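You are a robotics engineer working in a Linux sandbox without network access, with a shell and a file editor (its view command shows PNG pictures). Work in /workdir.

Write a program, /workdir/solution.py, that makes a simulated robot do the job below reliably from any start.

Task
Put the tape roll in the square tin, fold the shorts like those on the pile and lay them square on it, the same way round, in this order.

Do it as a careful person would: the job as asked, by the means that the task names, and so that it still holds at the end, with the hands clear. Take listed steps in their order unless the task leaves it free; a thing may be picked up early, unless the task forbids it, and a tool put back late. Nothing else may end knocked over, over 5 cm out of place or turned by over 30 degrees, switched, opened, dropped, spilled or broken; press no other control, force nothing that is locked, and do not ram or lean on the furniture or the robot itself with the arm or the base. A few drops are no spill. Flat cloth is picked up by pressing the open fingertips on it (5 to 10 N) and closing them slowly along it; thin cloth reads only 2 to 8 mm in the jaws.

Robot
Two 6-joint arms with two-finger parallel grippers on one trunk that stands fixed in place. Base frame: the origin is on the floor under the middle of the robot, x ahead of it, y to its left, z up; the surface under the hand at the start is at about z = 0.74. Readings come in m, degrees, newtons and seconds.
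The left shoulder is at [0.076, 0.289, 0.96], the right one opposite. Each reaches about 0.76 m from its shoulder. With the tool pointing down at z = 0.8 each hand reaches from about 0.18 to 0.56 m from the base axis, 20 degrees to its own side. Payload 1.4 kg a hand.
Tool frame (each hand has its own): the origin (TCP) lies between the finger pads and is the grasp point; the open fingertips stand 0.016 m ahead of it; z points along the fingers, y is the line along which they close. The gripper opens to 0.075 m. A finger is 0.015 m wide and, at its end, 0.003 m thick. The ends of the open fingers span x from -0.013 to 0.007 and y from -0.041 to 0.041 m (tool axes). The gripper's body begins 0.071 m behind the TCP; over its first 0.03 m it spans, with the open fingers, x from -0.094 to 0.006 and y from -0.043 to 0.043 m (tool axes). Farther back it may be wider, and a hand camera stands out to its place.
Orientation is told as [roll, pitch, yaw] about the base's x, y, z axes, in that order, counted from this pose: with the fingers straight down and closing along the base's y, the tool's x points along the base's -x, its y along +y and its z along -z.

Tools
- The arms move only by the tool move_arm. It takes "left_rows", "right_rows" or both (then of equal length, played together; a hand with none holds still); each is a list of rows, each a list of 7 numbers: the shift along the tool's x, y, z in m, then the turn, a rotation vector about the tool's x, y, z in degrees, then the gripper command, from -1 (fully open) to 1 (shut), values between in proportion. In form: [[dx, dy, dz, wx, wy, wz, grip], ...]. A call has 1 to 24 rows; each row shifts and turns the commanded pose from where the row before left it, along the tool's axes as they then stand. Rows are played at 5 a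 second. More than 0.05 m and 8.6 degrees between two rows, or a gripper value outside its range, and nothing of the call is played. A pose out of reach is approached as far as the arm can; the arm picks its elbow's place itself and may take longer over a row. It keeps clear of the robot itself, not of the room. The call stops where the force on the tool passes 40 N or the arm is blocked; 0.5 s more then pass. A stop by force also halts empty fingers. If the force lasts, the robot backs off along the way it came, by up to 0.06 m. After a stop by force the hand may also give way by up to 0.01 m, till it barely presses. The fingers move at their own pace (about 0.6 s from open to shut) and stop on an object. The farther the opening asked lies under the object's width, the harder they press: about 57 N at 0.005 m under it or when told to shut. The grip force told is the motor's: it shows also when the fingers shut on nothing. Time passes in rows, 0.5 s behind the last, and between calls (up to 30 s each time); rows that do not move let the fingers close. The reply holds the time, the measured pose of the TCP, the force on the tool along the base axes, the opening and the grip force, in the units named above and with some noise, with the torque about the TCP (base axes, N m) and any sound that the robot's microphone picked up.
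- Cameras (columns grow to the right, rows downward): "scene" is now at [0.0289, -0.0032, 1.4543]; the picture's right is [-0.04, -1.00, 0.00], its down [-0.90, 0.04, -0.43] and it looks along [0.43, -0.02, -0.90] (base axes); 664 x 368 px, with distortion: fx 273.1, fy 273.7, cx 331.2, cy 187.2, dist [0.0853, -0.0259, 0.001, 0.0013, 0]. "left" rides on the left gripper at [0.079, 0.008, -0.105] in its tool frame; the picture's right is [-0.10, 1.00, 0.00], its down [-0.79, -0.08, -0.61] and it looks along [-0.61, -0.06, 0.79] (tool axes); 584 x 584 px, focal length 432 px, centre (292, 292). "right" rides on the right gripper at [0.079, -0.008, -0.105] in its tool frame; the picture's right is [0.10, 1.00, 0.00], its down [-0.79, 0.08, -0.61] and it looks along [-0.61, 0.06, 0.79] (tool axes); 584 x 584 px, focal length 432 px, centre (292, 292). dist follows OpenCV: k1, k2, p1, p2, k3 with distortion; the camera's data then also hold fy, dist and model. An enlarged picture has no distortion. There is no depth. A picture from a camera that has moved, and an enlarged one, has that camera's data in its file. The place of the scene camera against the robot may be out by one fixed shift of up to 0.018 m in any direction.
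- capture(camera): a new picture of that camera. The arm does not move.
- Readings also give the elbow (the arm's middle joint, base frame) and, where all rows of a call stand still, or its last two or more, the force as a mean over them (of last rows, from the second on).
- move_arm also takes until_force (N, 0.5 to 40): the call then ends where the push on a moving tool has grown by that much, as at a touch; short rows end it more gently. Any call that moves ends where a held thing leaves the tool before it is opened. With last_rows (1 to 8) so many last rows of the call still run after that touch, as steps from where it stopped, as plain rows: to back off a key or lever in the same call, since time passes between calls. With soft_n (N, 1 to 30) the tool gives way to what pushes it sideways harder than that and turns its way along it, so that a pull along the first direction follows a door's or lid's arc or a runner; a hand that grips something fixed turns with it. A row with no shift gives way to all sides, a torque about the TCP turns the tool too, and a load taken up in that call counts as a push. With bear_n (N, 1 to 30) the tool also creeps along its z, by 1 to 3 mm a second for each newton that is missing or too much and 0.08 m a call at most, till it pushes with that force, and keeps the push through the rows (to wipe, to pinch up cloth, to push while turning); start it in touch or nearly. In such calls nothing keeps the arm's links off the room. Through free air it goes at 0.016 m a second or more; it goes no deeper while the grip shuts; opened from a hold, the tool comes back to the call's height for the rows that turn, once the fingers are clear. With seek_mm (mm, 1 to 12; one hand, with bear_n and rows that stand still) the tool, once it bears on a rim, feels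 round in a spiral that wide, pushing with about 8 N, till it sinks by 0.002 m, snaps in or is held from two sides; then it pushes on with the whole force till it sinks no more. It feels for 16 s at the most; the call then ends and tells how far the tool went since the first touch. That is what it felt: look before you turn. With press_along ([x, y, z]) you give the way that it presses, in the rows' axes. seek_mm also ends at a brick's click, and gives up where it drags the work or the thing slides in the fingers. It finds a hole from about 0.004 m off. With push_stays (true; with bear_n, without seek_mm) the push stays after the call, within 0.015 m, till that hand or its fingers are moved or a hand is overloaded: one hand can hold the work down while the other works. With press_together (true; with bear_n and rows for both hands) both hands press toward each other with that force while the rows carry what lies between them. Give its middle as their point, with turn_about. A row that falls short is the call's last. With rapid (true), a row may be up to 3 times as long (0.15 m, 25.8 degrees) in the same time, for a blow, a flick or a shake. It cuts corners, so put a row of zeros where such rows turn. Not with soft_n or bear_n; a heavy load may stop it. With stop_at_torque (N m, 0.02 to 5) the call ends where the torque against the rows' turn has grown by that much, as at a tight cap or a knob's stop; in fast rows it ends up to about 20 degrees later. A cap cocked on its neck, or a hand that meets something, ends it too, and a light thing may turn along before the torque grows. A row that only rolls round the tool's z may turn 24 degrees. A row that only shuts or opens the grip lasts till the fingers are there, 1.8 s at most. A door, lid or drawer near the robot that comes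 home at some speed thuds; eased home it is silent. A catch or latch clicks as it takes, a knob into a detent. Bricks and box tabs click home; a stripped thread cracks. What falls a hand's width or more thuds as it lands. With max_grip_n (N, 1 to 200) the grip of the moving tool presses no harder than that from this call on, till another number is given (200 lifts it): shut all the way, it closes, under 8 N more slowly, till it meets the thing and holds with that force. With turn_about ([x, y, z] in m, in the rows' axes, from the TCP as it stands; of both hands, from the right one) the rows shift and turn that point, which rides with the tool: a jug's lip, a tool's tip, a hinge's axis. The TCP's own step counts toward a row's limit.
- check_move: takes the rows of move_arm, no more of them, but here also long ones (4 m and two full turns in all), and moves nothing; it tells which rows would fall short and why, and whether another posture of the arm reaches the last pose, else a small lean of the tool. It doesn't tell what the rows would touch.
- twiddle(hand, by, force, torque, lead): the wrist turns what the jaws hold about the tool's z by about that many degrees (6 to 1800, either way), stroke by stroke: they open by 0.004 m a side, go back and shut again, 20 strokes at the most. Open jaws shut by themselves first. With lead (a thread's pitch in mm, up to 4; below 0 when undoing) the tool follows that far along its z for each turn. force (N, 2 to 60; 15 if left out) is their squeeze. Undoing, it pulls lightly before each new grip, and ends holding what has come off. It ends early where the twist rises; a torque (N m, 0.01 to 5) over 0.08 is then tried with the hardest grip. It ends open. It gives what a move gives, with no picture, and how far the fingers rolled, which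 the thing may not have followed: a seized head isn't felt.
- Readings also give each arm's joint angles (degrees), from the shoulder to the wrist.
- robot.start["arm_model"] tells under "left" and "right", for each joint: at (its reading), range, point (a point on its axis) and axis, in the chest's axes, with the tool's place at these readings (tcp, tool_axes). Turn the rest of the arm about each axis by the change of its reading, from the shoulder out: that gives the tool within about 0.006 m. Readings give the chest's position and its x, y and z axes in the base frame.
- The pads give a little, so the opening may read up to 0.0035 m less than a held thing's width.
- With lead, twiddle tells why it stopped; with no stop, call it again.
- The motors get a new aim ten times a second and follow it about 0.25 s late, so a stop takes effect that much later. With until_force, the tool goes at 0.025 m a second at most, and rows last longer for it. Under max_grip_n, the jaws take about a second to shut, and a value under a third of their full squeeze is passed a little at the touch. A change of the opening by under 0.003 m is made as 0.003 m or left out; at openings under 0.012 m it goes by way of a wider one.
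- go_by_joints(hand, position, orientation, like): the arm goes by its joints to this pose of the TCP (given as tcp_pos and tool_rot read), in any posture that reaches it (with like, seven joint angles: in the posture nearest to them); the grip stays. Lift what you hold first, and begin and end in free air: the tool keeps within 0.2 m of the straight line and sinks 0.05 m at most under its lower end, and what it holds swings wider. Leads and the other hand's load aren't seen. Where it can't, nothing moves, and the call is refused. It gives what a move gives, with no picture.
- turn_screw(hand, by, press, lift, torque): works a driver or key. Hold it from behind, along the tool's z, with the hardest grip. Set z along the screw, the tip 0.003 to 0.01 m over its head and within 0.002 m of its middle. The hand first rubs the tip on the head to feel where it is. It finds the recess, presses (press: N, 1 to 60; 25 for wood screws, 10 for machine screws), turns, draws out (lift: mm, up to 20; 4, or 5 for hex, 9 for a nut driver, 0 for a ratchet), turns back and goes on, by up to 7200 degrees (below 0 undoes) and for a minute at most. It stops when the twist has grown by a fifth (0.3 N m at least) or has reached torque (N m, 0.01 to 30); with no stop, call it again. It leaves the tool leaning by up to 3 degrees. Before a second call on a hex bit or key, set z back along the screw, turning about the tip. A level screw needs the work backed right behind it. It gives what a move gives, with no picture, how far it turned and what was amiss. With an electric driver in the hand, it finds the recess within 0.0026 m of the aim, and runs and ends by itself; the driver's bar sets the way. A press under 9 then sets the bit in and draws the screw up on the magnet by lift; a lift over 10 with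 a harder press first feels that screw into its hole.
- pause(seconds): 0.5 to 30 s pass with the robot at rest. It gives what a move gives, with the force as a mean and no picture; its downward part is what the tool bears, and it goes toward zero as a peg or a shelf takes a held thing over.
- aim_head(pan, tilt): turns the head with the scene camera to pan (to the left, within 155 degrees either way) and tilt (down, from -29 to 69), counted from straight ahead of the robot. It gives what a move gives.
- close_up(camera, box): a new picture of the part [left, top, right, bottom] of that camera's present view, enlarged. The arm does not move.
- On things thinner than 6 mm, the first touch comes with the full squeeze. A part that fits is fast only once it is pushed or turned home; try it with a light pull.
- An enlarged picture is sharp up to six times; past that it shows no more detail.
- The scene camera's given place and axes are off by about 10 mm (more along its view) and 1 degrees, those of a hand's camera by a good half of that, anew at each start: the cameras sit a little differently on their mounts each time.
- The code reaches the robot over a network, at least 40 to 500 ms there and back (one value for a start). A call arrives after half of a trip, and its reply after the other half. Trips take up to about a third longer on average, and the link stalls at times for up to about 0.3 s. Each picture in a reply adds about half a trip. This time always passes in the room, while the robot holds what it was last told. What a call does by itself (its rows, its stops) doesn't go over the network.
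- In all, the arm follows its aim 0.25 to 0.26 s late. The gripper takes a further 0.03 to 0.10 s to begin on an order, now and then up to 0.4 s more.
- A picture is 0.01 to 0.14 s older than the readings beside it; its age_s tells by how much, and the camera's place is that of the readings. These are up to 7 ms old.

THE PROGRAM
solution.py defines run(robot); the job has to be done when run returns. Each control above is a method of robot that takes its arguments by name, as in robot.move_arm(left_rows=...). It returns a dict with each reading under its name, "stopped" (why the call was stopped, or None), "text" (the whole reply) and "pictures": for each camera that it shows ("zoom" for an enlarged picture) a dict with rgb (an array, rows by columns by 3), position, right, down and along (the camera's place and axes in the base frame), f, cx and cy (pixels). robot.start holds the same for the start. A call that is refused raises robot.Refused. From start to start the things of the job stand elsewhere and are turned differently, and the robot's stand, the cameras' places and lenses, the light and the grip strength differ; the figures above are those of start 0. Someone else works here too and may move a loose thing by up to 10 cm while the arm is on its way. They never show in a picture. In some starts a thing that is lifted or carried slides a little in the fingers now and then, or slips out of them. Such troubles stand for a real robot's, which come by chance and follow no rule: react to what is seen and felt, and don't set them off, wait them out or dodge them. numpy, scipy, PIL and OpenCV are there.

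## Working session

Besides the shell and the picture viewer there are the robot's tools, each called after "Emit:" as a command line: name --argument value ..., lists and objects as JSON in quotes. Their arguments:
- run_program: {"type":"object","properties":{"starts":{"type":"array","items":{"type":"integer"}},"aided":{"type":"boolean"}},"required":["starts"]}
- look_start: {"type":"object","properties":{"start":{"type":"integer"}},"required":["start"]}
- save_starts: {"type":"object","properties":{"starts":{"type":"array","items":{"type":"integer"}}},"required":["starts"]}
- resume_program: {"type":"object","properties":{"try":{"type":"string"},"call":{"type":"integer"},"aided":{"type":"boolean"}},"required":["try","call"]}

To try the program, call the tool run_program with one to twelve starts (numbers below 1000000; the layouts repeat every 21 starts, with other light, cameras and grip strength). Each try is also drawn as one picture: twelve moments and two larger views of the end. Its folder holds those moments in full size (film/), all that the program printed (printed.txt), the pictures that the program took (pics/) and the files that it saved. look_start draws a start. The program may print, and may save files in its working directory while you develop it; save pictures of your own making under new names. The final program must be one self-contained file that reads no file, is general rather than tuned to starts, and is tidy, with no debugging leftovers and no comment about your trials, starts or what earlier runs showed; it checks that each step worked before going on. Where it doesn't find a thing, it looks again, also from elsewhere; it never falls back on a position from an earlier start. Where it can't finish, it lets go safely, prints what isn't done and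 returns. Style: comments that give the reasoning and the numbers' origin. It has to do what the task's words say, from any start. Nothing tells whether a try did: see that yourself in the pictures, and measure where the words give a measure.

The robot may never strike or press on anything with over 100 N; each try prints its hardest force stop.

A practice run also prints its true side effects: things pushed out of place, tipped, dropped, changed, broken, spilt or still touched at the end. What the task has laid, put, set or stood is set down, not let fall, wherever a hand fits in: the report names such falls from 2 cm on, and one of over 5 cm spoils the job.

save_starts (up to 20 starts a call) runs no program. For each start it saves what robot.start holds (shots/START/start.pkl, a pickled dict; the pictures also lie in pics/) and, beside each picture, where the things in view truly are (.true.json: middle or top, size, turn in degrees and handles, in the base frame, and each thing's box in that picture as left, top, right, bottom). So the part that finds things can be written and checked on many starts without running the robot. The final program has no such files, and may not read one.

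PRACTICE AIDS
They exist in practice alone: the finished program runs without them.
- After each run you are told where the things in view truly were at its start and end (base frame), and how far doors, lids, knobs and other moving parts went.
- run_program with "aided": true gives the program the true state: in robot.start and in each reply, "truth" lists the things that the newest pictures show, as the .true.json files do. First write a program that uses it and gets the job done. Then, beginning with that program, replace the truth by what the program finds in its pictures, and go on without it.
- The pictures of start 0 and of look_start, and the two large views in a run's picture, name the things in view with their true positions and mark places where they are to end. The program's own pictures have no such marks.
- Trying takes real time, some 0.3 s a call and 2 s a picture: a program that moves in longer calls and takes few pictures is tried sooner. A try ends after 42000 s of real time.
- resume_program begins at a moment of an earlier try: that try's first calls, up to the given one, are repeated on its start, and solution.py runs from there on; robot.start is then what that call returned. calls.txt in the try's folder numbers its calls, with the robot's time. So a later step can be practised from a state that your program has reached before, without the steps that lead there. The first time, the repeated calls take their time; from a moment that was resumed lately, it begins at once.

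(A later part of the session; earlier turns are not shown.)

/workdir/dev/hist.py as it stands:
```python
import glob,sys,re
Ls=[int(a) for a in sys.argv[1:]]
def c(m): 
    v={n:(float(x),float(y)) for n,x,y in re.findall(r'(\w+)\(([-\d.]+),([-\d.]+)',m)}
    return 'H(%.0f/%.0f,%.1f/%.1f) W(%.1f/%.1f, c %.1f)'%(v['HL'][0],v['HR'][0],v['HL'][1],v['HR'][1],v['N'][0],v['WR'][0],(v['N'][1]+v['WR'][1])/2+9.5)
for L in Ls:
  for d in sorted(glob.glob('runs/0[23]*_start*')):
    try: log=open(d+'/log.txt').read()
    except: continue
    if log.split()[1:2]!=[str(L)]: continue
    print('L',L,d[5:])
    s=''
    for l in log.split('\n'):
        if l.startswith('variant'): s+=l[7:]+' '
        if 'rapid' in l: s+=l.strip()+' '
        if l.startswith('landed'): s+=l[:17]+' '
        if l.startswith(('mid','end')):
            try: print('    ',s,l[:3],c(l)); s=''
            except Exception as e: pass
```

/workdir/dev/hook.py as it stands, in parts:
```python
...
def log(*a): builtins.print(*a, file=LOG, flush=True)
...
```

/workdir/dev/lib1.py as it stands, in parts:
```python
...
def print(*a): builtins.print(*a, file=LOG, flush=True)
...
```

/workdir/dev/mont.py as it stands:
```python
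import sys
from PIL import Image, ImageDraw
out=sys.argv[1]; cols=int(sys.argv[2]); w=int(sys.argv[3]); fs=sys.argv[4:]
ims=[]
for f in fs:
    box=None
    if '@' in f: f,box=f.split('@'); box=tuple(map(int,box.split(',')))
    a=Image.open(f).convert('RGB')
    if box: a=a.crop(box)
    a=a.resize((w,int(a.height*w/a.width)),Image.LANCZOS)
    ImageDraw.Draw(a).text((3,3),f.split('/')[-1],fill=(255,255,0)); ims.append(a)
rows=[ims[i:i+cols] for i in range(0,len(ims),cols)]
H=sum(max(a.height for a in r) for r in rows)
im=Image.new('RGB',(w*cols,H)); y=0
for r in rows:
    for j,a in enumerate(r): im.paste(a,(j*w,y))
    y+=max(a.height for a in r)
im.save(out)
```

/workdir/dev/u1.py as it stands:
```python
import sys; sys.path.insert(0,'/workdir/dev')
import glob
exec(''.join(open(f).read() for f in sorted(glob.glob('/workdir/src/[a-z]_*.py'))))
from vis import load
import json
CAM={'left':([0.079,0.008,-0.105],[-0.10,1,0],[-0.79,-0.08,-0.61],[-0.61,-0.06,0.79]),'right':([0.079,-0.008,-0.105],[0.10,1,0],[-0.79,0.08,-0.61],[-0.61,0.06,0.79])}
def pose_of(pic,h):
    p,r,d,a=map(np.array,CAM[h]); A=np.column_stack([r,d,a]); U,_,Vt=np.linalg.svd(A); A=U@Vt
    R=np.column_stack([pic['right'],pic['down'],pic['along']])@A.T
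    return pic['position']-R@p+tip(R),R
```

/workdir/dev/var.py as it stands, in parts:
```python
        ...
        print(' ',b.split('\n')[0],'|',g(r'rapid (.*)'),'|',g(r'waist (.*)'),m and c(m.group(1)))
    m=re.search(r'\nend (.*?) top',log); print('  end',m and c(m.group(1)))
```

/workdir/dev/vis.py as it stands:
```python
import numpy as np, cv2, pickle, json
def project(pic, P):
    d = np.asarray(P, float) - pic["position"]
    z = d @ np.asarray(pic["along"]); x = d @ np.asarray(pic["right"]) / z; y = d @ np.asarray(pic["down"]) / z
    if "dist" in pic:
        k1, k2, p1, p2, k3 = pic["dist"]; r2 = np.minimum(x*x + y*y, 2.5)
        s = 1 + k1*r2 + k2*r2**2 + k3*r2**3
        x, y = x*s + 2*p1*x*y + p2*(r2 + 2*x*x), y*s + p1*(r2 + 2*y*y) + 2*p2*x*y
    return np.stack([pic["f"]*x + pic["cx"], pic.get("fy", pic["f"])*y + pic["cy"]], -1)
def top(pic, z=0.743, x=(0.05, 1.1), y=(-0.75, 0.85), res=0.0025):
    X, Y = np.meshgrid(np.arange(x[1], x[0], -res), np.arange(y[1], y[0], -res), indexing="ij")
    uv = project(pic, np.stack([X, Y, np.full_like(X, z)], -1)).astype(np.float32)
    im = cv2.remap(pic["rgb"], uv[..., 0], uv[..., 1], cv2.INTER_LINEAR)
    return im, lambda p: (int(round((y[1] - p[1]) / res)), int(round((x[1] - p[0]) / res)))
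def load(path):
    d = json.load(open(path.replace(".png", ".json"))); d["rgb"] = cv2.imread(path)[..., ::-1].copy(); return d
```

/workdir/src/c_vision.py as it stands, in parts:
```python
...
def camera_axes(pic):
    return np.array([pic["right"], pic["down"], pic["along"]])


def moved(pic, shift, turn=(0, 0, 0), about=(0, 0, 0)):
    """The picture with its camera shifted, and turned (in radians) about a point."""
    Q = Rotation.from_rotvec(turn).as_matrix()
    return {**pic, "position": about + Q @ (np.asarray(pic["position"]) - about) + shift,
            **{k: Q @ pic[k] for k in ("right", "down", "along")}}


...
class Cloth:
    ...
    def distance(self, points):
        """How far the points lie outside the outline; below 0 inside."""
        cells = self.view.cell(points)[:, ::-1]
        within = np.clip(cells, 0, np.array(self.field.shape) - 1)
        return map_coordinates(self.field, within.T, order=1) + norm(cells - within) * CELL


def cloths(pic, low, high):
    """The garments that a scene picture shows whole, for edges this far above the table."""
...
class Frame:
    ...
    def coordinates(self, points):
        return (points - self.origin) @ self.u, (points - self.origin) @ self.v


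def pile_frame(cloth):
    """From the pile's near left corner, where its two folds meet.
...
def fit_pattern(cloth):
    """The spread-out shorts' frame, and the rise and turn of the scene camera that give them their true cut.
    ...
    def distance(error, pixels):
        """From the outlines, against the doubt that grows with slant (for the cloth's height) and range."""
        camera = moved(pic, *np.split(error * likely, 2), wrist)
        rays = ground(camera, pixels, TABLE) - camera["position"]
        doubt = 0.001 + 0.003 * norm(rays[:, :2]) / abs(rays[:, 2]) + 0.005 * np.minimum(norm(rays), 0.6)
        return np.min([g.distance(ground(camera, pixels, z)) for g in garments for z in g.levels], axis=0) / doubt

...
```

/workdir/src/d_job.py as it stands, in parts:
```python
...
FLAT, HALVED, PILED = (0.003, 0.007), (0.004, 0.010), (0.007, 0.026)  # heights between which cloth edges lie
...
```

View /workdir/m0.png

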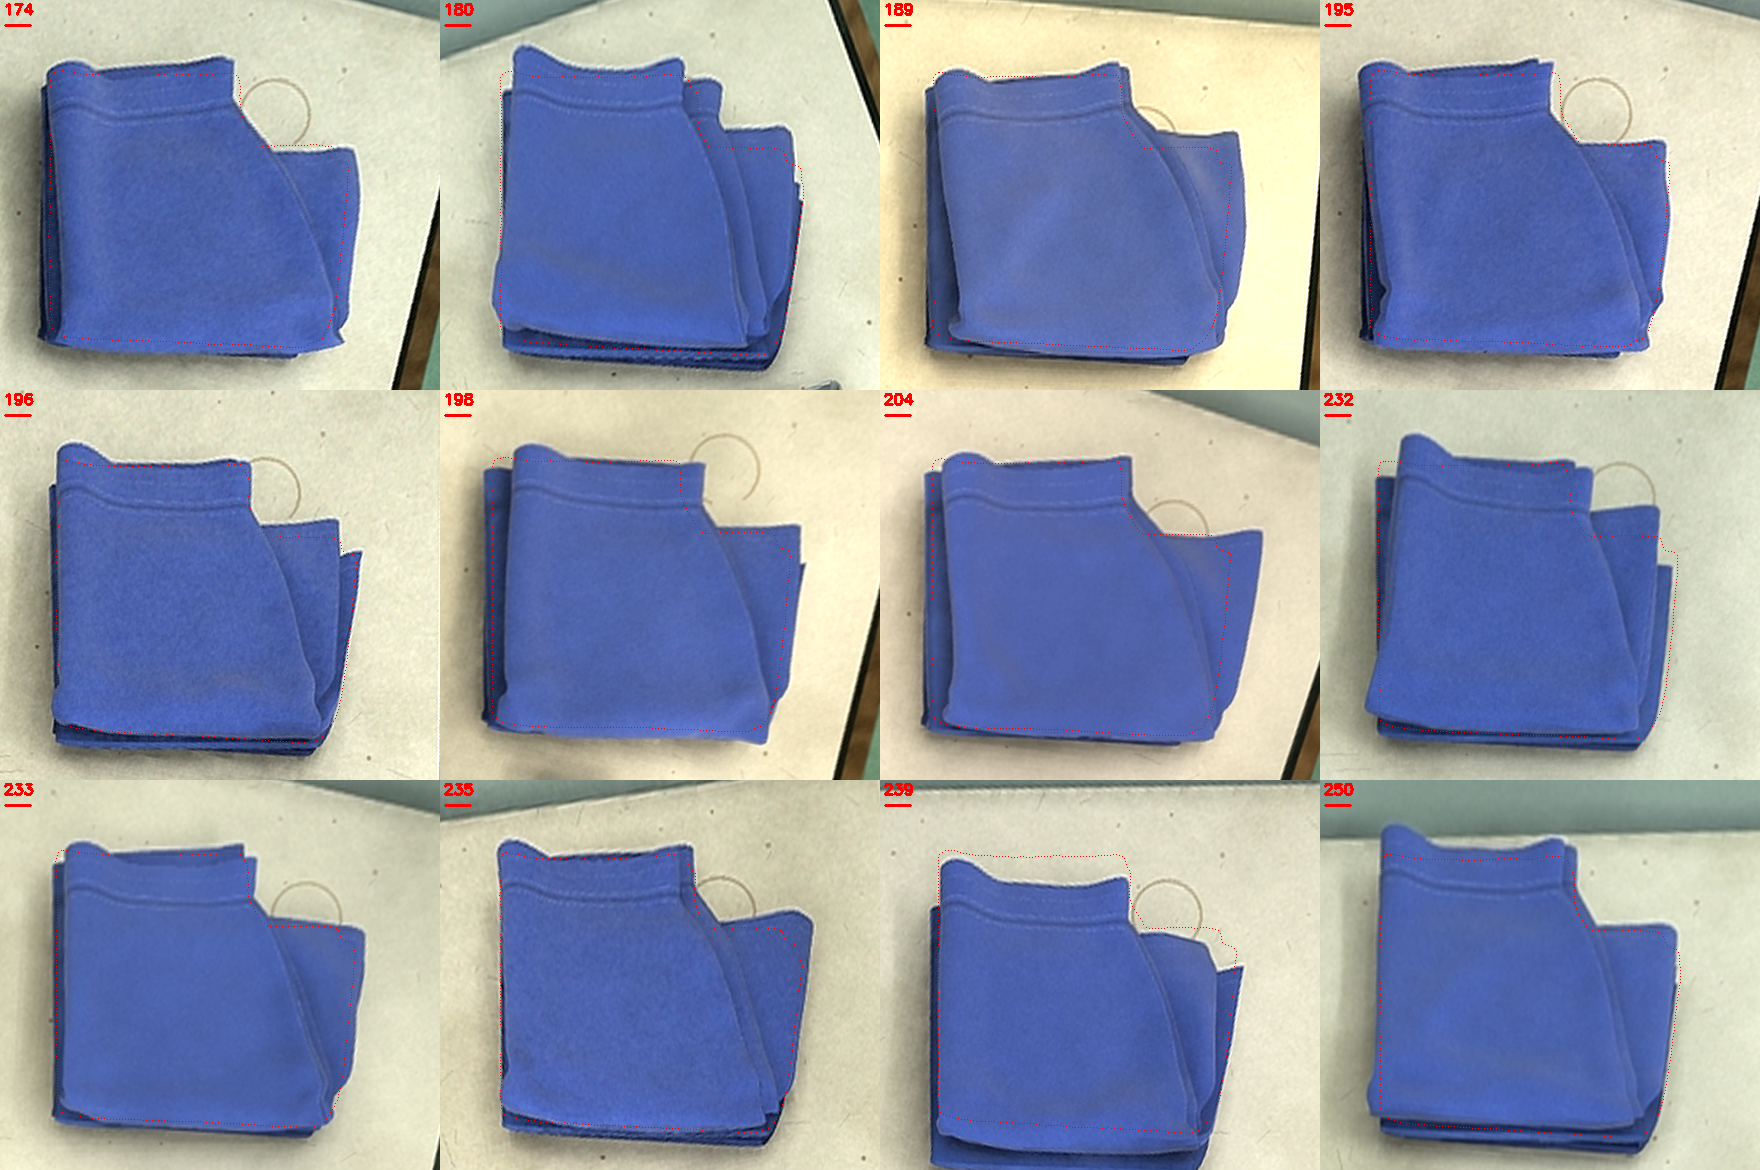

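```bash
cd /workdir && cat dev/logs.sh; for s in 239 180 196; do echo == $s; cat runs/034_start$s/log.txt; done; ls runs/034_start239/pics | grep png | tr '\n' ' '; python dev/hist.py 8
```

```text
r=$1; shift; for d in $(ls -d runs/${r}_start* | sort -t t -k3 -n); do echo -n "== ${d##*start} "; grep -vE "${1:-locate \(|mount}" $d/log.txt | sed -E 's/stopped in //; s/ hand\): the held thing.*/)/; s/^pile ([0-9]+).*/L\1/; s/ r=\[[^]]*\] F=\[[^]]*\]//g; s/'"'"'//g' | tr -s ' ' | cut -c1-190 | tr '\n' '|' | sed -E 's/\|( ?(landed|laid|end|folded|mid|slid))/\n\1/g'; echo; done
== 239
pile 8 0.5863 0.0316 12.8404
  mount 8 [-0.3 -0.8  0.4] {'l': '(7,5,-9)', 'r': '(5,5,5)'}
  pick True (394,-51,743) 0.049
  place (495,-241,748) 0.049 32.0
  withdraw 38
    locate (-4,-1,1)
  sight l(4,-4,-3)(1,-0,-5)
    locate (5,5,0)
  sight l(-4,-7,1)(-0,0,-4)
  pinch l w=2.2 d=(2,3,1) r=[ 0 -1  0]
folded HL(1.2,-30.7,2.2) HR(0.4,-31.8,0.2) WR(47.7,-19.2,0.6) WL(47.3,-17.0,1.5) N(47.3,0.3,1.0) top 0.769 0.51 w (749,749)
    locate (-14,3,4)
    locate (-10,12,5)
    locate (-14,5,4)
    locate (-8,9,6)
  sight l(12,-4,-12)(4,1,-1) r(5,-10,-13)(3,0,-0)
    locate (-6,-5,4)
    locate (-12,2,-7)
  sight l(4,4,-7)(1,0,-3) r(10,-3,-0)(3,3,-2)
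  pinch l w=6.8 d=(14,-1,5) r=[-3  5  1] r w=6.5 d=(12,8,-6) r=[2 7 0]
notch 35.77708763999664
up HL(5.2,-30.2,2.1) HR(2.2,-30.5,0.3) WR(46.1,-18.8,0.7) WL(45.2,-16.7,1.9) N(44.8,0.7,1.1) top 0.82 0.45 w (67,65)
  lifted (67,65)
    rapid 6 1.8
landed (151,-57) (65,43)
  waist -3
mid HL(19.9,-30.1,1.3) HR(25.4,-28.5,0.6) WR(31.0,-20.0,0.6) WL(29.7,-19.2,2.8) N(31.7,-0.6,1.4) top 0.828 0.3 w (63,43)
    re (0,2,-2)
at l (70,-23,36)
    re (12,4,-4)
at r (69,-231,39)
    re (35,10,-0)
at l (74,-21,26)
    re (24,4,-5)
at r (40,-232,24)
end HL(14.7,-29.7,3.5) HR(18.7,-27.9,2.4) WR(24.3,-19.0,3.2) WL(22.4,-18.5,5.1) N(24.2,0.3,4.8) top 0.805 0.32 w (751,751)
  withdraw 128 the shorts stand out past the pile by 4 cm
== 180
pile 12 0.6499 -0.0488 -15.1032
  mount 3 [ 0.4 -1.   0.6] {'l': '(-6,-3,5)', 'r': '(9,-1,3)'}
  pick True (344,-146,744) 0.0478
  place (472,-323,749) 0.0478 34.9
  withdraw 41
    locate (2,-1,0)
  sight l(0,-2,-3)(1,1,-0)
    locate (17,-8,3)
    locate (18,-8,-0)
  sight l(-16,9,2)(2,1,-0)
  pinch l w=2.3 d=(-1,-7,-0) r=[-2  0  0]
folded HL(2.2,-29.4,2.4) HR(0.1,-31.8,0.3) WR(47.9,-19.6,0.6) WL(48.0,-16.0,1.5) N(47.7,0.3,0.3) top 0.765 0.52 w (749,749)
    locate (-5,-7,0)
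    locate (1,6,-9)
  sight l(5,3,9)(1,-1,1) r(-5,-3,-0)(2,-0,1)
    locate (4,-11,1)
    locate (-12,0,-8)
  sight l(-6,10,-6)(1,-0,-2) r(8,-1,0)(3,1,0)
  pinch l w=4.7 d=(7,-3,4) r=[-2  7  1] r w=3.9 d=(7,3,-4) r=[ 2  8 -1]
notch 24.0
up HL(5.9,-29.3,1.8) HR(3.0,-31.5,0.7) WR(45.5,-20.0,0.6) WL(45.3,-16.2,1.9) N(45.2,-0.2,0.6) top 0.818 0.46 w (47,39)
  lifted (47,39)
    rapid 6 2.0
landed (71,-24) (44,36)
  waist -10
mid HL(18.3,-27.6,3.3) HR(22.7,-28.5,1.5) WR(27.9,-21.7,2.4) WL(27.9,-17.5,5.0) N(28.2,-1.7,3.3) top 0.84 0.29 w (44,36)
    re (6,0,1)
at l (56,-32,51)
    re (0,-2,-1)
at r (45,-251,45)
    re (-0,-1,0)
at l (31,-28,25)
    re (0,0,-1)
at r (24,-242,22)
end HL(17.3,-28.0,3.3) HR(21.1,-29.5,2.9) WR(26.0,-22.3,3.3) WL(26.0,-18.1,5.3) N(27.7,-2.4,3.4) top 0.806 0.31 w (749,746)
== 196
pile 7 0.5724 -0.0148 10.9577
  mount 8 [-1.3  0.9 -0.5] {'l': '(-5,-2,1)', 'r': '(-3,4,3)'}
  pick True (443,-110,742) 0.0488
  place (496,-238,751) 0.0488 32.7
  withdraw 38
    locate (-5,6,1)
  sight l(6,-6,-2)(0,0,-2)
    locate (-2,-10,0)
  sight l(2,9,1)(1,-1,-2)
  pinch l w=2.2 d=(4,1,6) r=[ 0 -1  0]
folded HL(-0.0,-30.3,2.0) HR(0.3,-31.8,0.2) WR(47.8,-19.4,0.6) WL(46.9,-18.4,1.6) N(47.5,-0.3,1.7) top 0.771 0.51 w (749,749)
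    locate (-7,-0,-5)
    locate (-17,2,2)
    locate (-11,7,-3)
  sight l(6,3,-3)(1,-0,-0) r(8,-8,-4)(-3,-4,1)
    locate (-4,-11,2)
    locate (-9,-1,-5)
  sight l(2,11,-3)(1,-1,-2) r(11,4,3)(2,-4,3)
  pinch l w=6.1 d=(7,-3,-0) r=[-4  6  1] r w=4.6 d=(-4,7,-13) r=[ 2 11  2]
notch 20.518284528683193
up HL(2.5,-29.5,1.9) HR(1.3,-30.5,0.2) WR(45.3,-19.5,0.6) WL(44.1,-18.7,1.8) N(44.8,-0.3,1.9) top 0.817 0.44 w (61,46)
  lifted (61,46)
    rapid 6 1.9
landed (145,-50) (51,45)
  waist -11
mid HL(19.9,-30.2,2.5) HR(23.4,-28.2,0.8) WR(30.7,-19.3,0.4) WL(29.2,-19.8,2.8) N(31.9,-1.3,3.0) top 0.83 0.3 w (51,45)
    re (2,5,-3)
at l (72,-22,34)
    re (2,-1,-2)
at r (57,-226,32)
    re (8,8,0)
at l (47,-16,29)
    re (-5,1,-2)
at r (22,-219,25)
end HL(16.8,-29.2,3.4) HR(20.6,-27.5,4.0) WR(27.2,-17.6,3.5) WL(24.9,-18.3,4.9) N(26.4,0.8,5.4) top 0.804 0.32 w (750,746)
000_left.png 000_right.png 000_scene.png 005_scene.png 008_left.png 009_right.png 012_scene.png 016_right.png 024_right.png 033_scene.png 034_scene.png 037_left.png 041_left.png 054_scene.png 055_zoom.png 056_scene.png 059_left.png 060_right.png 064_left.png 065_right.png 070_left.png 071_right.png 080_right.png 081_zoom.png 090_scene.png 091_zoom.png 092_left.png 093_right.png 095_left.png 096_right.png 102_zoom.png 103_scene.png L 8 021_start113
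      0 0.04 0.04 landed 0.180 HL(1  mid H(16/22,-23.1/-27.5) W(30.9/30.5, c -1.3)
      end H(12/19,-23.9/-28.3) W(26.8/27.4, c -1.7)
L 8 029_start155
     landed (171,-79)   mid H(12/13,-29.1/-29.5) W(24.4/22.0, c -0.7)
     landed (171,-79)   mid H(11/14,-29.8/-29.8) W(24.4/22.9, c -0.7)
     landed (171,-79)   mid H(12/14,-30.4/-30.3) W(23.9/23.1, c -0.5)
      end H(12/14,-30.4/-30.4) W(23.9/23.1, c -0.5)
L 8 030_start176
      -0.03 0 0 0.14 rapid 4 1.4 landed (157,-50)   mid H(15/20,-28.5/-30.5) W(31.3/32.4, c 0.9)
      -0.03 0.01 0 0.14 rapid 4 1.5 landed (157,-50)   mid H(18/22,-27.2/-30.0) W(31.6/32.4, c 0.7)
      0 0 0 0.155 rapid 4 1.5 landed (172,-20)   mid H(16/22,-25.5/-27.8) W(31.4/32.4, c 1.5)
      -0.03 0 0.025 0.14 rapid 4 1.5 landed (157,-50)   mid H(17/22,-27.3/-29.4) W(31.3/32.2, c 0.7)
      end H(16/19,-27.7/-30.3) W(26.5/28.9, c 1.1)
L 8 032_start197
L 8 033_start197
      C 0.07 0.07 rapid 6 2.2  mid H(18/24,-23.1/-27.0) W(32.5/30.8, c -1.8)
      L 0.07 0.07 rapid 6 2.1  mid H(20/24,-22.9/-26.7) W(32.4/30.9, c -1.3)
      B 0.07 0.07 rapid 4 1.6  mid H(17/22,-22.1/-27.1) W(30.5/28.8, c -1.3)
      H 0.07 0.07 rapid 6 2.1  mid H(18/24,-19.8/-26.0) W(31.9/30.9, c -0.7)
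      G 0.07 0.07 rapid 6 2.1  mid H(20/25,-19.7/-26.4) W(32.2/31.0, c -0.8)
      K 0.07 0.07 rapid 5 1.9  mid H(14/21,-21.1/-26.5) W(29.1/28.3, c -0.5)
      J 0.07 0.07 rapid 6 2.1  mid H(20/24,-20.5/-26.0) W(31.8/30.6, c -0.9)
      I 0.07 0.07 rapid 4 1.6  mid H(16/22,-19.5/-26.7) W(30.1/28.7, c -0.2)
      E 0.07 0.07 rapid 4 1.8  mid H(18/24,-19.1/-26.5) W(31.1/30.2, c -0.1)
      D 0.07 0.07 rapid 6 2.1  mid H(21/24,-21.7/-26.2) W(31.8/30.2, c -1.5)
      F 0.07 0.07 rapid 4 1.9  mid H(19/23,-20.5/-26.6) W(26.3/22.4, c -1.7)
      A 0.07 0.07 rapid 4 1.7  mid H(18/24,-20.3/-26.5) W(30.9/29.9, c -1.0)
      J 0.035 0.035 rapid 6 2.1  mid H(17/22,-20.7/-27.1) W(28.3/27.8, c -1.3)
      A 0.035 0.035 rapid 4 1.6  mid H(15/21,-19.9/-27.5) W(27.7/27.7, c -1.0)
      H 0.035 0.035 rapid 6 2.2  mid H(17/22,-21.1/-26.8) W(28.3/28.1, c -1.0)
      F 0.035 0.035 rapid 4 1.6  mid H(15/21,-20.3/-27.8) W(26.9/27.5, c -1.1)
      E 0.035 0.035 rapid 4 1.6  mid H(16/21,-19.8/-27.2) W(28.2/27.9, c -1.0)
      B 0.035 0.035 rapid 4 1.6  mid H(14/20,-19.9/-27.1) W(25.9/25.8, c -0.5)
      D 0.035 0.035 rapid 6 2.0  mid H(17/22,-20.7/-27.3) W(28.8/28.1, c -1.8)
      G 0.035 0.035 rapid 6 2.1  mid H(18/22,-20.4/-27.0) W(28.2/28.0, c -1.0)
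      K 0.035 0.035 rapid 5 2.0  mid H(15/20,-20.0/-26.9) W(27.0/27.1, c -0.4)
      I 0.035 0.035 rapid 4 1.8  mid H(12/18,-20.2/-27.3) W(25.8/25.3, c -1.0)
      C 0.035 0.035 rapid 6 2.1  mid H(16/21,-20.6/-26.9) W(28.2/27.9, c -1.1)
      L 0.035 0.035 rapid 6 2.1  mid H(18/21,-23.3/-27.5) W(28.1/27.9, c -1.2)
L 8 034_start239
     rapid 6 1.8 landed (151,-57)   mid H(20/25,-30.1/-28.5) W(31.7/31.0, c -0.8)
      end H(15/19,-29.7/-27.9) W(24.2/24.3, c 0.2)
```

```bash
cd /workdir && P=runs/034_start239/pics; python dev/mont.py m0.png 4 440 $P/091_zoom.png $P/092_left.png $P/093_right.png $P/095_left.png $P/096_right.png $P/102_zoom.png $P/064_left.png $P/065_right.png; tail -22 runs/034_start239/calls.txt | cut -c1-220; ls runs/034_start239/film; cat dev/piles.py
```

```text
67 103.3 s move_arm
68 104.4 s pause
69 106.2 s move_arm
70 107.2 s move_arm
71 108.3 s move_arm
72 109.5 s move_arm
73 109.5 s capture
74 109.6 s close_up
75 109.7 s capture
76 110.2 s capture
77 112.1 s move_arm
78 112.2 s capture
79 112.6 s capture
80 114.8 s move_arm
81 120.8 s move_arm
82 122.3 s move_arm
83 125.8 s move_arm
84 125.9 s close_up
85 126.0 s capture
86 127.0 s move_arm
87 127.8 s move_arm
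88 128.5 s move_arm
00_0s.png
01_6s.png
02_20s.png
03_32s.png
04_39s.png
05_53s.png
06_70s.png
07_70s.png
08_87s.png
09_103s.png
10_121s.png
11_129s.png
"""piles.py run idx cols res [starts] : top-down views in the pile's frame from the idx-th zooms, with the pile's first outline"""
exec(open('/workdir/dev/u1.py').read())
run=sys.argv[1]; idx=[int(i) for i in sys.argv[2].split(',')]; cols=int(sys.argv[3]); res=float(sys.argv[4]); only=sys.argv[5:]
ds=sorted(glob.glob(f'runs/{run}_start*'),key=lambda d:int(d.split('start')[1])); ims=[]
for i in idx:
  for d in ds:
    if only and d.split('start')[1] not in only: continue
    sc=sorted(glob.glob(d+'/pics/*scene.png')); zs=sorted(glob.glob(d+'/pics/*zoom.png')) or sc
    if len(zs)<abs(i): continue
    first=load(sc[1]); _,rise,turn=fit_pattern(max(cloths(moved(first,0),*FLAT),key=lambda c:c.area)); turn=camera_axes(first)@turn
    fix=lambda p: moved(p,rise*Z,turn@camera_axes(p),p['position']); first=fix(first)
    f=pile_frame(min(cloths(first,*PILED),key=lambda c:c.area))
    B,A=np.meshgrid(np.arange(0.06,-0.38,-res),np.arange(0.33,-0.06,-res)); W=f.point(0,0,0.768)+A[...,None]*f.u+B[...,None]*f.v
    top=lambda pic,dz: cv2.remap(pic['rgb'],np.float32(project(pic,W+dz*Z)),None,cv2.INTER_CUBIC)
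    im=top(fix(load(zs[i])),0.016); m=blue(im)>0; im=np.clip(255*(im/255.)**1.0*170/np.median(im[...,2][m]),0,255).astype(np.uint8)
    c=max(cv2.findContours(blue(top(first,0)),cv2.RETR_EXTERNAL,cv2.CHAIN_APPROX_NONE)[0],key=cv2.contourArea)
    for x,y in c[::3,0]: im[y,x]=(255,0,0)
    cv2.line(im,(5,25),(5+int(0.025/res),25),(255,0,0),2)
    cv2.putText(im,d.split('start')[1],(3,14),0,0.5,(255,0,0),2); ims.append(im)
while len(ims)%cols: ims.append(np.zeros_like(ims[0]))
cv2.imwrite('m0.png',np.vstack([np.hstack(ims[i:i+cols]) for i in range(0,len(ims),cols)])[...,::-1])
```

View /workdir/m0.png

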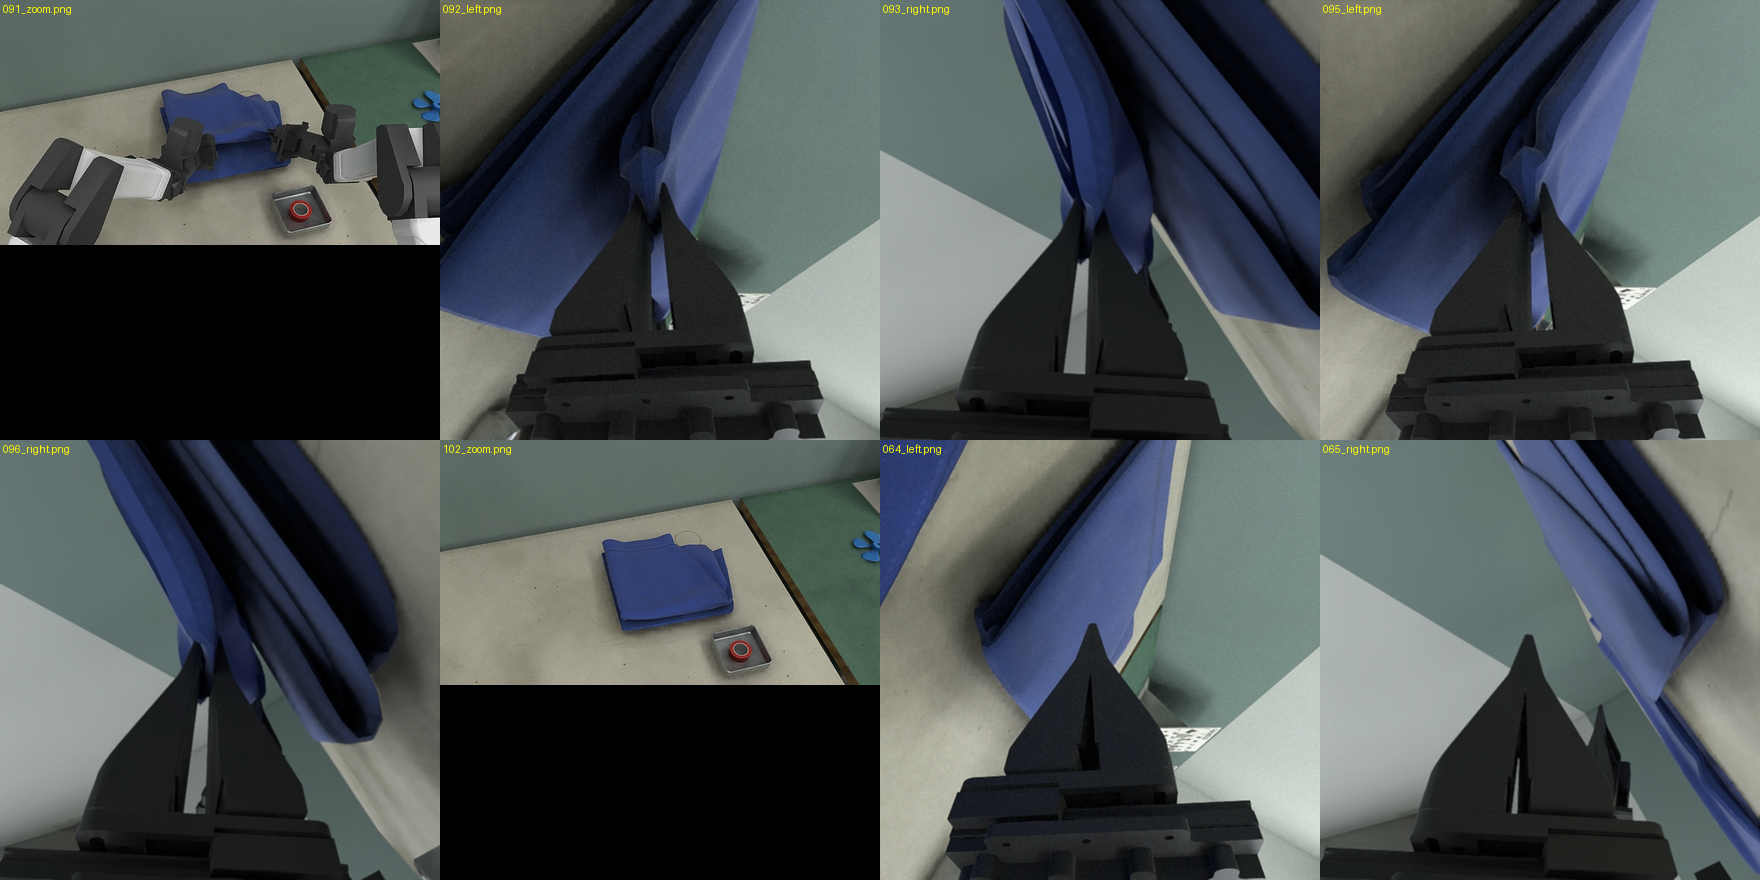

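```bash
cd /workdir && cat > dev/slid.py <<'E'
import glob,re,sys
for r in sys.argv[1:]:
  for d in sorted(glob.glob(f'runs/{r}_start*'),key=lambda d:int(d.split('start')[1])%21):
    try: t=open(d+'/log.txt').read()
    except: continue
    s=int(d.split('start')[1])
    print(r,s,'L%d'%(s%21),re.findall(r'landed \((\d+)',t),' '.join(re.findall(r'  re \(?(-?\d+|None)',t)),'| mid',' '.join(re.findall(r'mid .*? (HR\S+ WR\S+) \S+ (N\S+)',t)[-1]) if 'mid ' in t else '')
E
python dev/slid.py 028 029 031 034
```

```text
028 148 L1 []  | mid 
029 147 L0 ['91'] 3 1 -0 0 | mid HR(21.2,-29.3,1.4) WR(30.0,-15.4,1.6) N(28.5,3.6,3.9)
029 148 L1 ['159'] 4 1 -2 -1 | mid HR(22.8,-29.9,3.3) WR(31.6,-17.7,0.4) N(31.5,0.5,3.7)
029 149 L2 ['154'] 5 None 2 -1 | mid HR(21.1,-31.0,3.8) WR(32.0,-18.8,0.6) N(32.0,0.3,2.6)
029 150 L3 ['181'] 1 -2 -2 -3 | mid HR(20.8,-29.4,5.2) WR(32.2,-19.9,0.3) N(33.1,-1.5,2.4)
029 152 L5 ['189'] 7 -2 4 -1 | mid HR(20.9,-31.3,3.6) WR(33.7,-17.5,0.3) N(32.6,-0.1,2.4)
029 153 L6 ['136'] -10 None -4 -2 | mid HR(13.5,-25.8,3.6) WR(33.0,-11.5,0.4) N(29.0,6.8,0.5)
029 155 L8 ['171', '171', '171'] 6 None -1 0 | mid HR(13.7,-30.3,4.7) WR(23.1,-18.6,3.7) N(23.9,-1.4,5.2)
029 158 L11 ['187'] 4 -1 1 -1 | mid HR(21.2,-29.9,4.3) WR(33.3,-16.9,0.3) N(32.9,1.0,2.6)
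029 160 L13 ['163'] 0 -5 -1 -3 | mid HR(22.3,-24.1,3.4) WR(22.1,-20.4,3.4) N(22.0,-0.8,4.1)
029 162 L15 ['128'] 1 2 1 -1 | mid HR(24.2,-28.4,2.0) WR(30.1,-16.8,0.6) N(29.7,1.9,4.9)
029 164 L17 ['188'] 6 -2 -4 -1 | mid HR(22.4,-30.0,4.8) WR(32.6,-19.0,0.3) N(32.8,-1.1,2.6)
029 165 L18 ['162'] 6 None 2 -0 | mid HR(21.2,-27.0,2.7) WR(33.2,-16.2,0.2) N(31.5,2.5,2.4)
031 189 L0 ['101'] 6 -0 5 -1 | mid HR(17.8,-32.0,1.0) WR(28.9,-16.6,2.5) N(25.8,2.6,2.5)
031 190 L1 ['165'] 8 0 -4 -0 | mid HR(24.7,-28.5,0.4) WR(29.7,-19.2,0.5) N(30.7,-2.0,4.6)
031 191 L2 ['159'] 6 1 6 -0 | mid HR(23.9,-30.5,2.2) WR(30.8,-17.5,0.4) N(30.4,0.2,4.7)
031 192 L3 ['163'] 8 None -2 -2 | mid HR(23.0,-30.8,0.5) WR(31.5,-20.3,0.3) N(31.5,-0.8,1.6)
031 172 L4 ['154'] 4 -2 -4 -1 | mid HR(18.9,-31.1,3.1) WR(28.3,-21.9,2.5) N(29.7,-2.7,2.8)
031 174 L6 ['130'] -6 -1 None -1 | mid HR(18.0,-26.4,3.3) WR(31.9,-15.2,0.3) N(29.6,3.6,3.2)
031 177 L9 ['168'] 8 -2 6 -1 | mid HR(23.6,-30.0,1.6) WR(30.6,-19.3,0.4) N(31.4,-1.4,3.3)
031 198 L9 ['163'] 7 -2 4 -1 | mid HR(24.3,-30.3,1.9) WR(32.2,-19.2,0.6) N(32.4,-0.0,1.9)
031 180 L12 ['75', '75', '75', '75'] 8 1 4 1 | mid HR(13.9,-27.7,3.9) WR(17.8,-20.0,3.7) N(19.9,-1.5,3.4)
031 181 L13 ['167'] 2 None -0 -2 | mid HR(24.4,-28.6,3.0) WR(30.5,-16.7,0.7) N(30.3,-0.1,5.0)
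031 204 L15 ['132'] 1 None 0 0 | mid HR(23.6,-28.6,1.2) WR(31.4,-17.2,0.3) N(31.2,1.3,3.8)
031 207 L18 ['145'] 10 1 5 -0 | mid HR(22.6,-30.1,1.9) WR(30.3,-16.7,0.4) N(29.4,0.5,5.0)
034 189 L0 ['85'] 4 -0 1 -1 | mid HR(21.8,-27.7,1.1) WR(29.6,-17.7,0.7) N(27.4,1.8,3.4)
034 232 L1 ['142'] 7 1 -4 -1 | mid HR(25.2,-28.2,1.2) WR(30.7,-20.7,0.3) N(32.1,-3.8,3.2)
034 233 L2 ['131'] 5 0 2 -1 | mid HR(22.6,-30.6,0.9) WR(31.6,-18.8,0.6) N(30.7,-1.1,4.4)
034 235 L4 ['131'] 6 -0 -1 -0 | mid HR(22.9,-31.2,2.4) WR(31.0,-19.5,0.4) N(30.3,-0.4,3.8)
034 195 L6 ['96'] -3 None -5 -2 | mid HR(20.1,-28.7,2.9) WR(30.0,-16.9,0.9) N(29.5,1.4,4.4)
034 174 L6 ['104'] -2 -2 -3 -3 | mid HR(20.2,-29.7,3.3) WR(30.9,-17.7,0.3) N(29.5,0.8,4.3)
034 196 L7 ['145'] 2 2 8 -5 | mid HR(23.4,-28.2,0.8) WR(30.7,-19.3,0.4) N(31.9,-1.3,3.0)
034 239 L8 ['151'] 0 12 35 24 | mid HR(25.4,-28.5,0.6) WR(31.0,-20.0,0.6) N(31.7,-0.6,1.4)
034 198 L9 ['163'] 9 -2 4 -1 | mid HR(24.4,-30.1,2.3) WR(30.6,-21.3,0.6) N(32.2,-2.0,1.9)
034 180 L12 ['71'] 6 0 -0 0 | mid HR(22.7,-28.5,1.5) WR(27.9,-21.7,2.4) N(28.2,-1.7,3.3)
034 204 L15 ['136'] 5 0 3 1 | mid HR(23.6,-30.0,3.1) WR(31.2,-18.1,0.4) N(30.4,0.9,3.8)
034 250 L19 ['116'] 9 4 5 -2 | mid HR(22.0,-30.6,1.7) WR(30.9,-21.0,0.3) N(31.2,-1.2,1.0)
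```

```bash
cd /workdir && cat dev/u1.py | head -20; cat > dev/grow.py <<'E'
exec(open('/workdir/dev/u1.py').read())
import re
for run in sys.argv[1:]:
  for d in sorted(glob.glob(f'runs/{run}_start*'),key=lambda d:int(d.split('start')[1])):
    sc=sorted(glob.glob(d+'/pics/*scene.png'))
    first=load(sc[1]); _,rise,turn=fit_pattern(max(cloths(moved(first,0),*FLAT),key=lambda c:c.area)); turn=camera_axes(first)@turn
    fix=lambda p: moved(p,rise*Z,turn@camera_axes(p),p['position']); first=fix(first)
    f=pile_frame(min(cloths(first,*PILED),key=lambda c:c.area)); last=fix(load(sc[-1]))
    out=[]
    for top in (0.042,):
        st=cloths(last,PILED[0],top)
        if not st: continue
        g=np.ptp(f.coordinates(np.vstack([s.outline for s in st])),axis=1)-np.ptp(f.coordinates(f.cloth.outline),axis=1)
        out.append(np.round(g*1000).astype(int))
        a=np.array(f.coordinates(np.vstack([s.outline for s in st]))); b=np.array(f.coordinates(f.cloth.outline))
        out.append(np.round(1000*np.r_[b.min(1)-a.min(1),a.max(1)-b.max(1)]).astype(int))
    st=cloths(last,PILED[0],0.055)
    over=max(np.percentile(f.cloth.distance(s.outline),95) for s in st) if st else 0
    e=re.findall(r'end (.*?) top',open(d+'/log.txt').read()) if glob.glob(d+'/log.txt') else ''
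    print(run,d.split('start')[1],*out,round(over*1000),re.sub(r',[-\d.]+\)',')',e[-1]) if e else '')
E
python dev/grow.py 031 034
```

```text
import sys; sys.path.insert(0,'/workdir/dev')
import glob
exec(''.join(open(f).read() for f in sorted(glob.glob('/workdir/src/[a-z]_*.py'))))
from vis import load
import json
CAM={'left':([0.079,0.008,-0.105],[-0.10,1,0],[-0.79,-0.08,-0.61],[-0.61,-0.06,0.79]),'right':([0.079,-0.008,-0.105],[0.10,1,0],[-0.79,0.08,-0.61],[-0.61,0.06,0.79])}
def pose_of(pic,h):
    p,r,d,a=map(np.array,CAM[h]); A=np.column_stack([r,d,a]); U,_,Vt=np.linalg.svd(A); A=U@Vt
    R=np.column_stack([pic['right'],pic['down'],pic['along']])@A.T
    return pic['position']-R@p+tip(R),R
031 172 [21  2] [ 0 -4 21  6] 0 HL(14.5,-30.3) HR(17.4,-30.5) WR(27.2,-20.0) WL(25.2,-17.5) N(26.9,-0.3)
031 174 [15 24] [ 4 25 11 -1] 12 HL(13.3,-29.0) HR(15.9,-29.4) WR(28.2,-18.4) WL(26.2,-17.5) N(25.4,0.6)
031 177 [12  8] [ 8 10  4 -2] 7 HL(17.3,-31.3) HR(19.5,-30.0) WR(26.7,-18.9) WL(24.8,-19.7) N(26.2,-0.5)
031 180 [-21 -10] [ -1  -8 -20  -2] 0 
031 181 [2 6] [0 6 2 0] 14 HL(19.2,-29.6) HR(21.7,-28.5) WR(27.6,-16.4) WL(25.7,-18.9) N(25.4,0.4)
031 189 [ 6 37] [ 2 25  4 12] 18 HL(12.4,-29.0) HR(18.0,-31.9) WR(27.1,-17.1) WL(25.7,-14.8) N(23.4,2.5)
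031 190 [14  7] [ 0  6 14  1] 7 HL(18.0,-30.7) HR(21.4,-28.8) WR(26.7,-18.9) WL(24.8,-20.1) N(26.6,-1.0)
031 191 [ 4 18] [ 0 18  4  0] 8 HL(18.3,-30.6) HR(20.1,-31.1) WR(27.4,-17.9) WL(25.6,-18.9) N(25.5,0.2)
031 192 [20 10] [-2  9 21  1] 4 HL(17.5,-29.8) HR(19.7,-30.9) WR(28.0,-19.6) WL(25.6,-18.8) N(27.5,0.2)
031 198 [15  9] [ 2 11 13 -2] 3 HL(16.7,-30.3) HR(20.3,-30.3) WR(28.2,-18.9) WL(26.5,-18.3) N(27.3,0.6)
031 204 [21 13] [ 1 14 20 -1] 8 HL(16.3,-25.9) HR(20.0,-30.5) WR(28.1,-18.7) WL(26.6,-18.1) N(26.9,0.3)
031 207 [ 0 20] [-1 19  1  2] 10 HL(16.5,-32.4) HR(19.4,-30.3) WR(27.3,-16.7) WL(25.5,-18.6) N(24.8,0.8)
034 174 [14  9] [ 1 10 14 -1] 3 HL(13.8,-27.6) HR(18.7,-30.1) WR(28.8,-17.5) WL(26.6,-16.5) N(25.8,1.6)
034 180 [24  2] [ 0 -5 24  7] 10 HL(17.3,-28.0) HR(21.1,-29.5) WR(26.0,-22.3) WL(26.0,-18.1) N(27.7,-2.4)
034 189 [ 7 11] [ 0 12  7 -1] 7 HL(16.9,-28.7) HR(20.1,-29.6) WR(27.3,-19.4) WL(25.9,-17.4) N(25.1,0.4)
034 195 [11  0] [ 1 -1 10  1] 1 HL(13.8,-26.8) HR(19.2,-29.2) WR(28.4,-16.5) WL(26.2,-16.5) N(26.2,2.2)
034 196 [17  4] [ 0  2 17  2] 4 HL(16.8,-29.2) HR(20.6,-27.5) WR(27.2,-17.6) WL(24.9,-18.3) N(26.4,0.8)
034 198 [12  9] [ 1 10 11 -1] 4 HL(16.0,-30.2) HR(19.8,-30.0) WR(26.5,-21.1) WL(25.2,-19.9) N(27.2,-1.5)
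034 204 [ 7 29] [ 1 30  6 -1] 16 HL(17.1,-29.9) HR(18.7,-31.5) WR(27.3,-19.4) WL(25.5,-18.0) N(25.7,0.2)
034 232 [26 -1] [  0 -10  26   9] 14 HL(19.8,-28.0) HR(21.1,-27.7) WR(27.0,-19.7) WL(24.4,-21.0) N(27.6,-2.6)
034 233 [8 6] [ 0  8  8 -2] -1 HL(16.2,-29.5) HR(18.6,-31.1) WR(27.7,-18.8) WL(24.7,-19.3) N(26.0,-0.6)
034 235 [12  8] [ 0  8 12  0] 2 HL(18.4,-28.8) HR(19.3,-31.5) WR(28.0,-19.6) WL(25.8,-17.8) N(26.2,0.1)
034 239 [23  9] [ 33   4 -10   4] 39 HL(14.7,-29.7) HR(18.7,-27.9) WR(24.3,-19.0) WL(22.4,-18.5) N(24.2,0.3)
034 250 [31  0] [ 0 -7 32  7] 6 HL(17.6,-28.6) HR(18.7,-29.9) WR(27.4,-19.7) WL(25.8,-17.8) N(27.4,-0.0)
```

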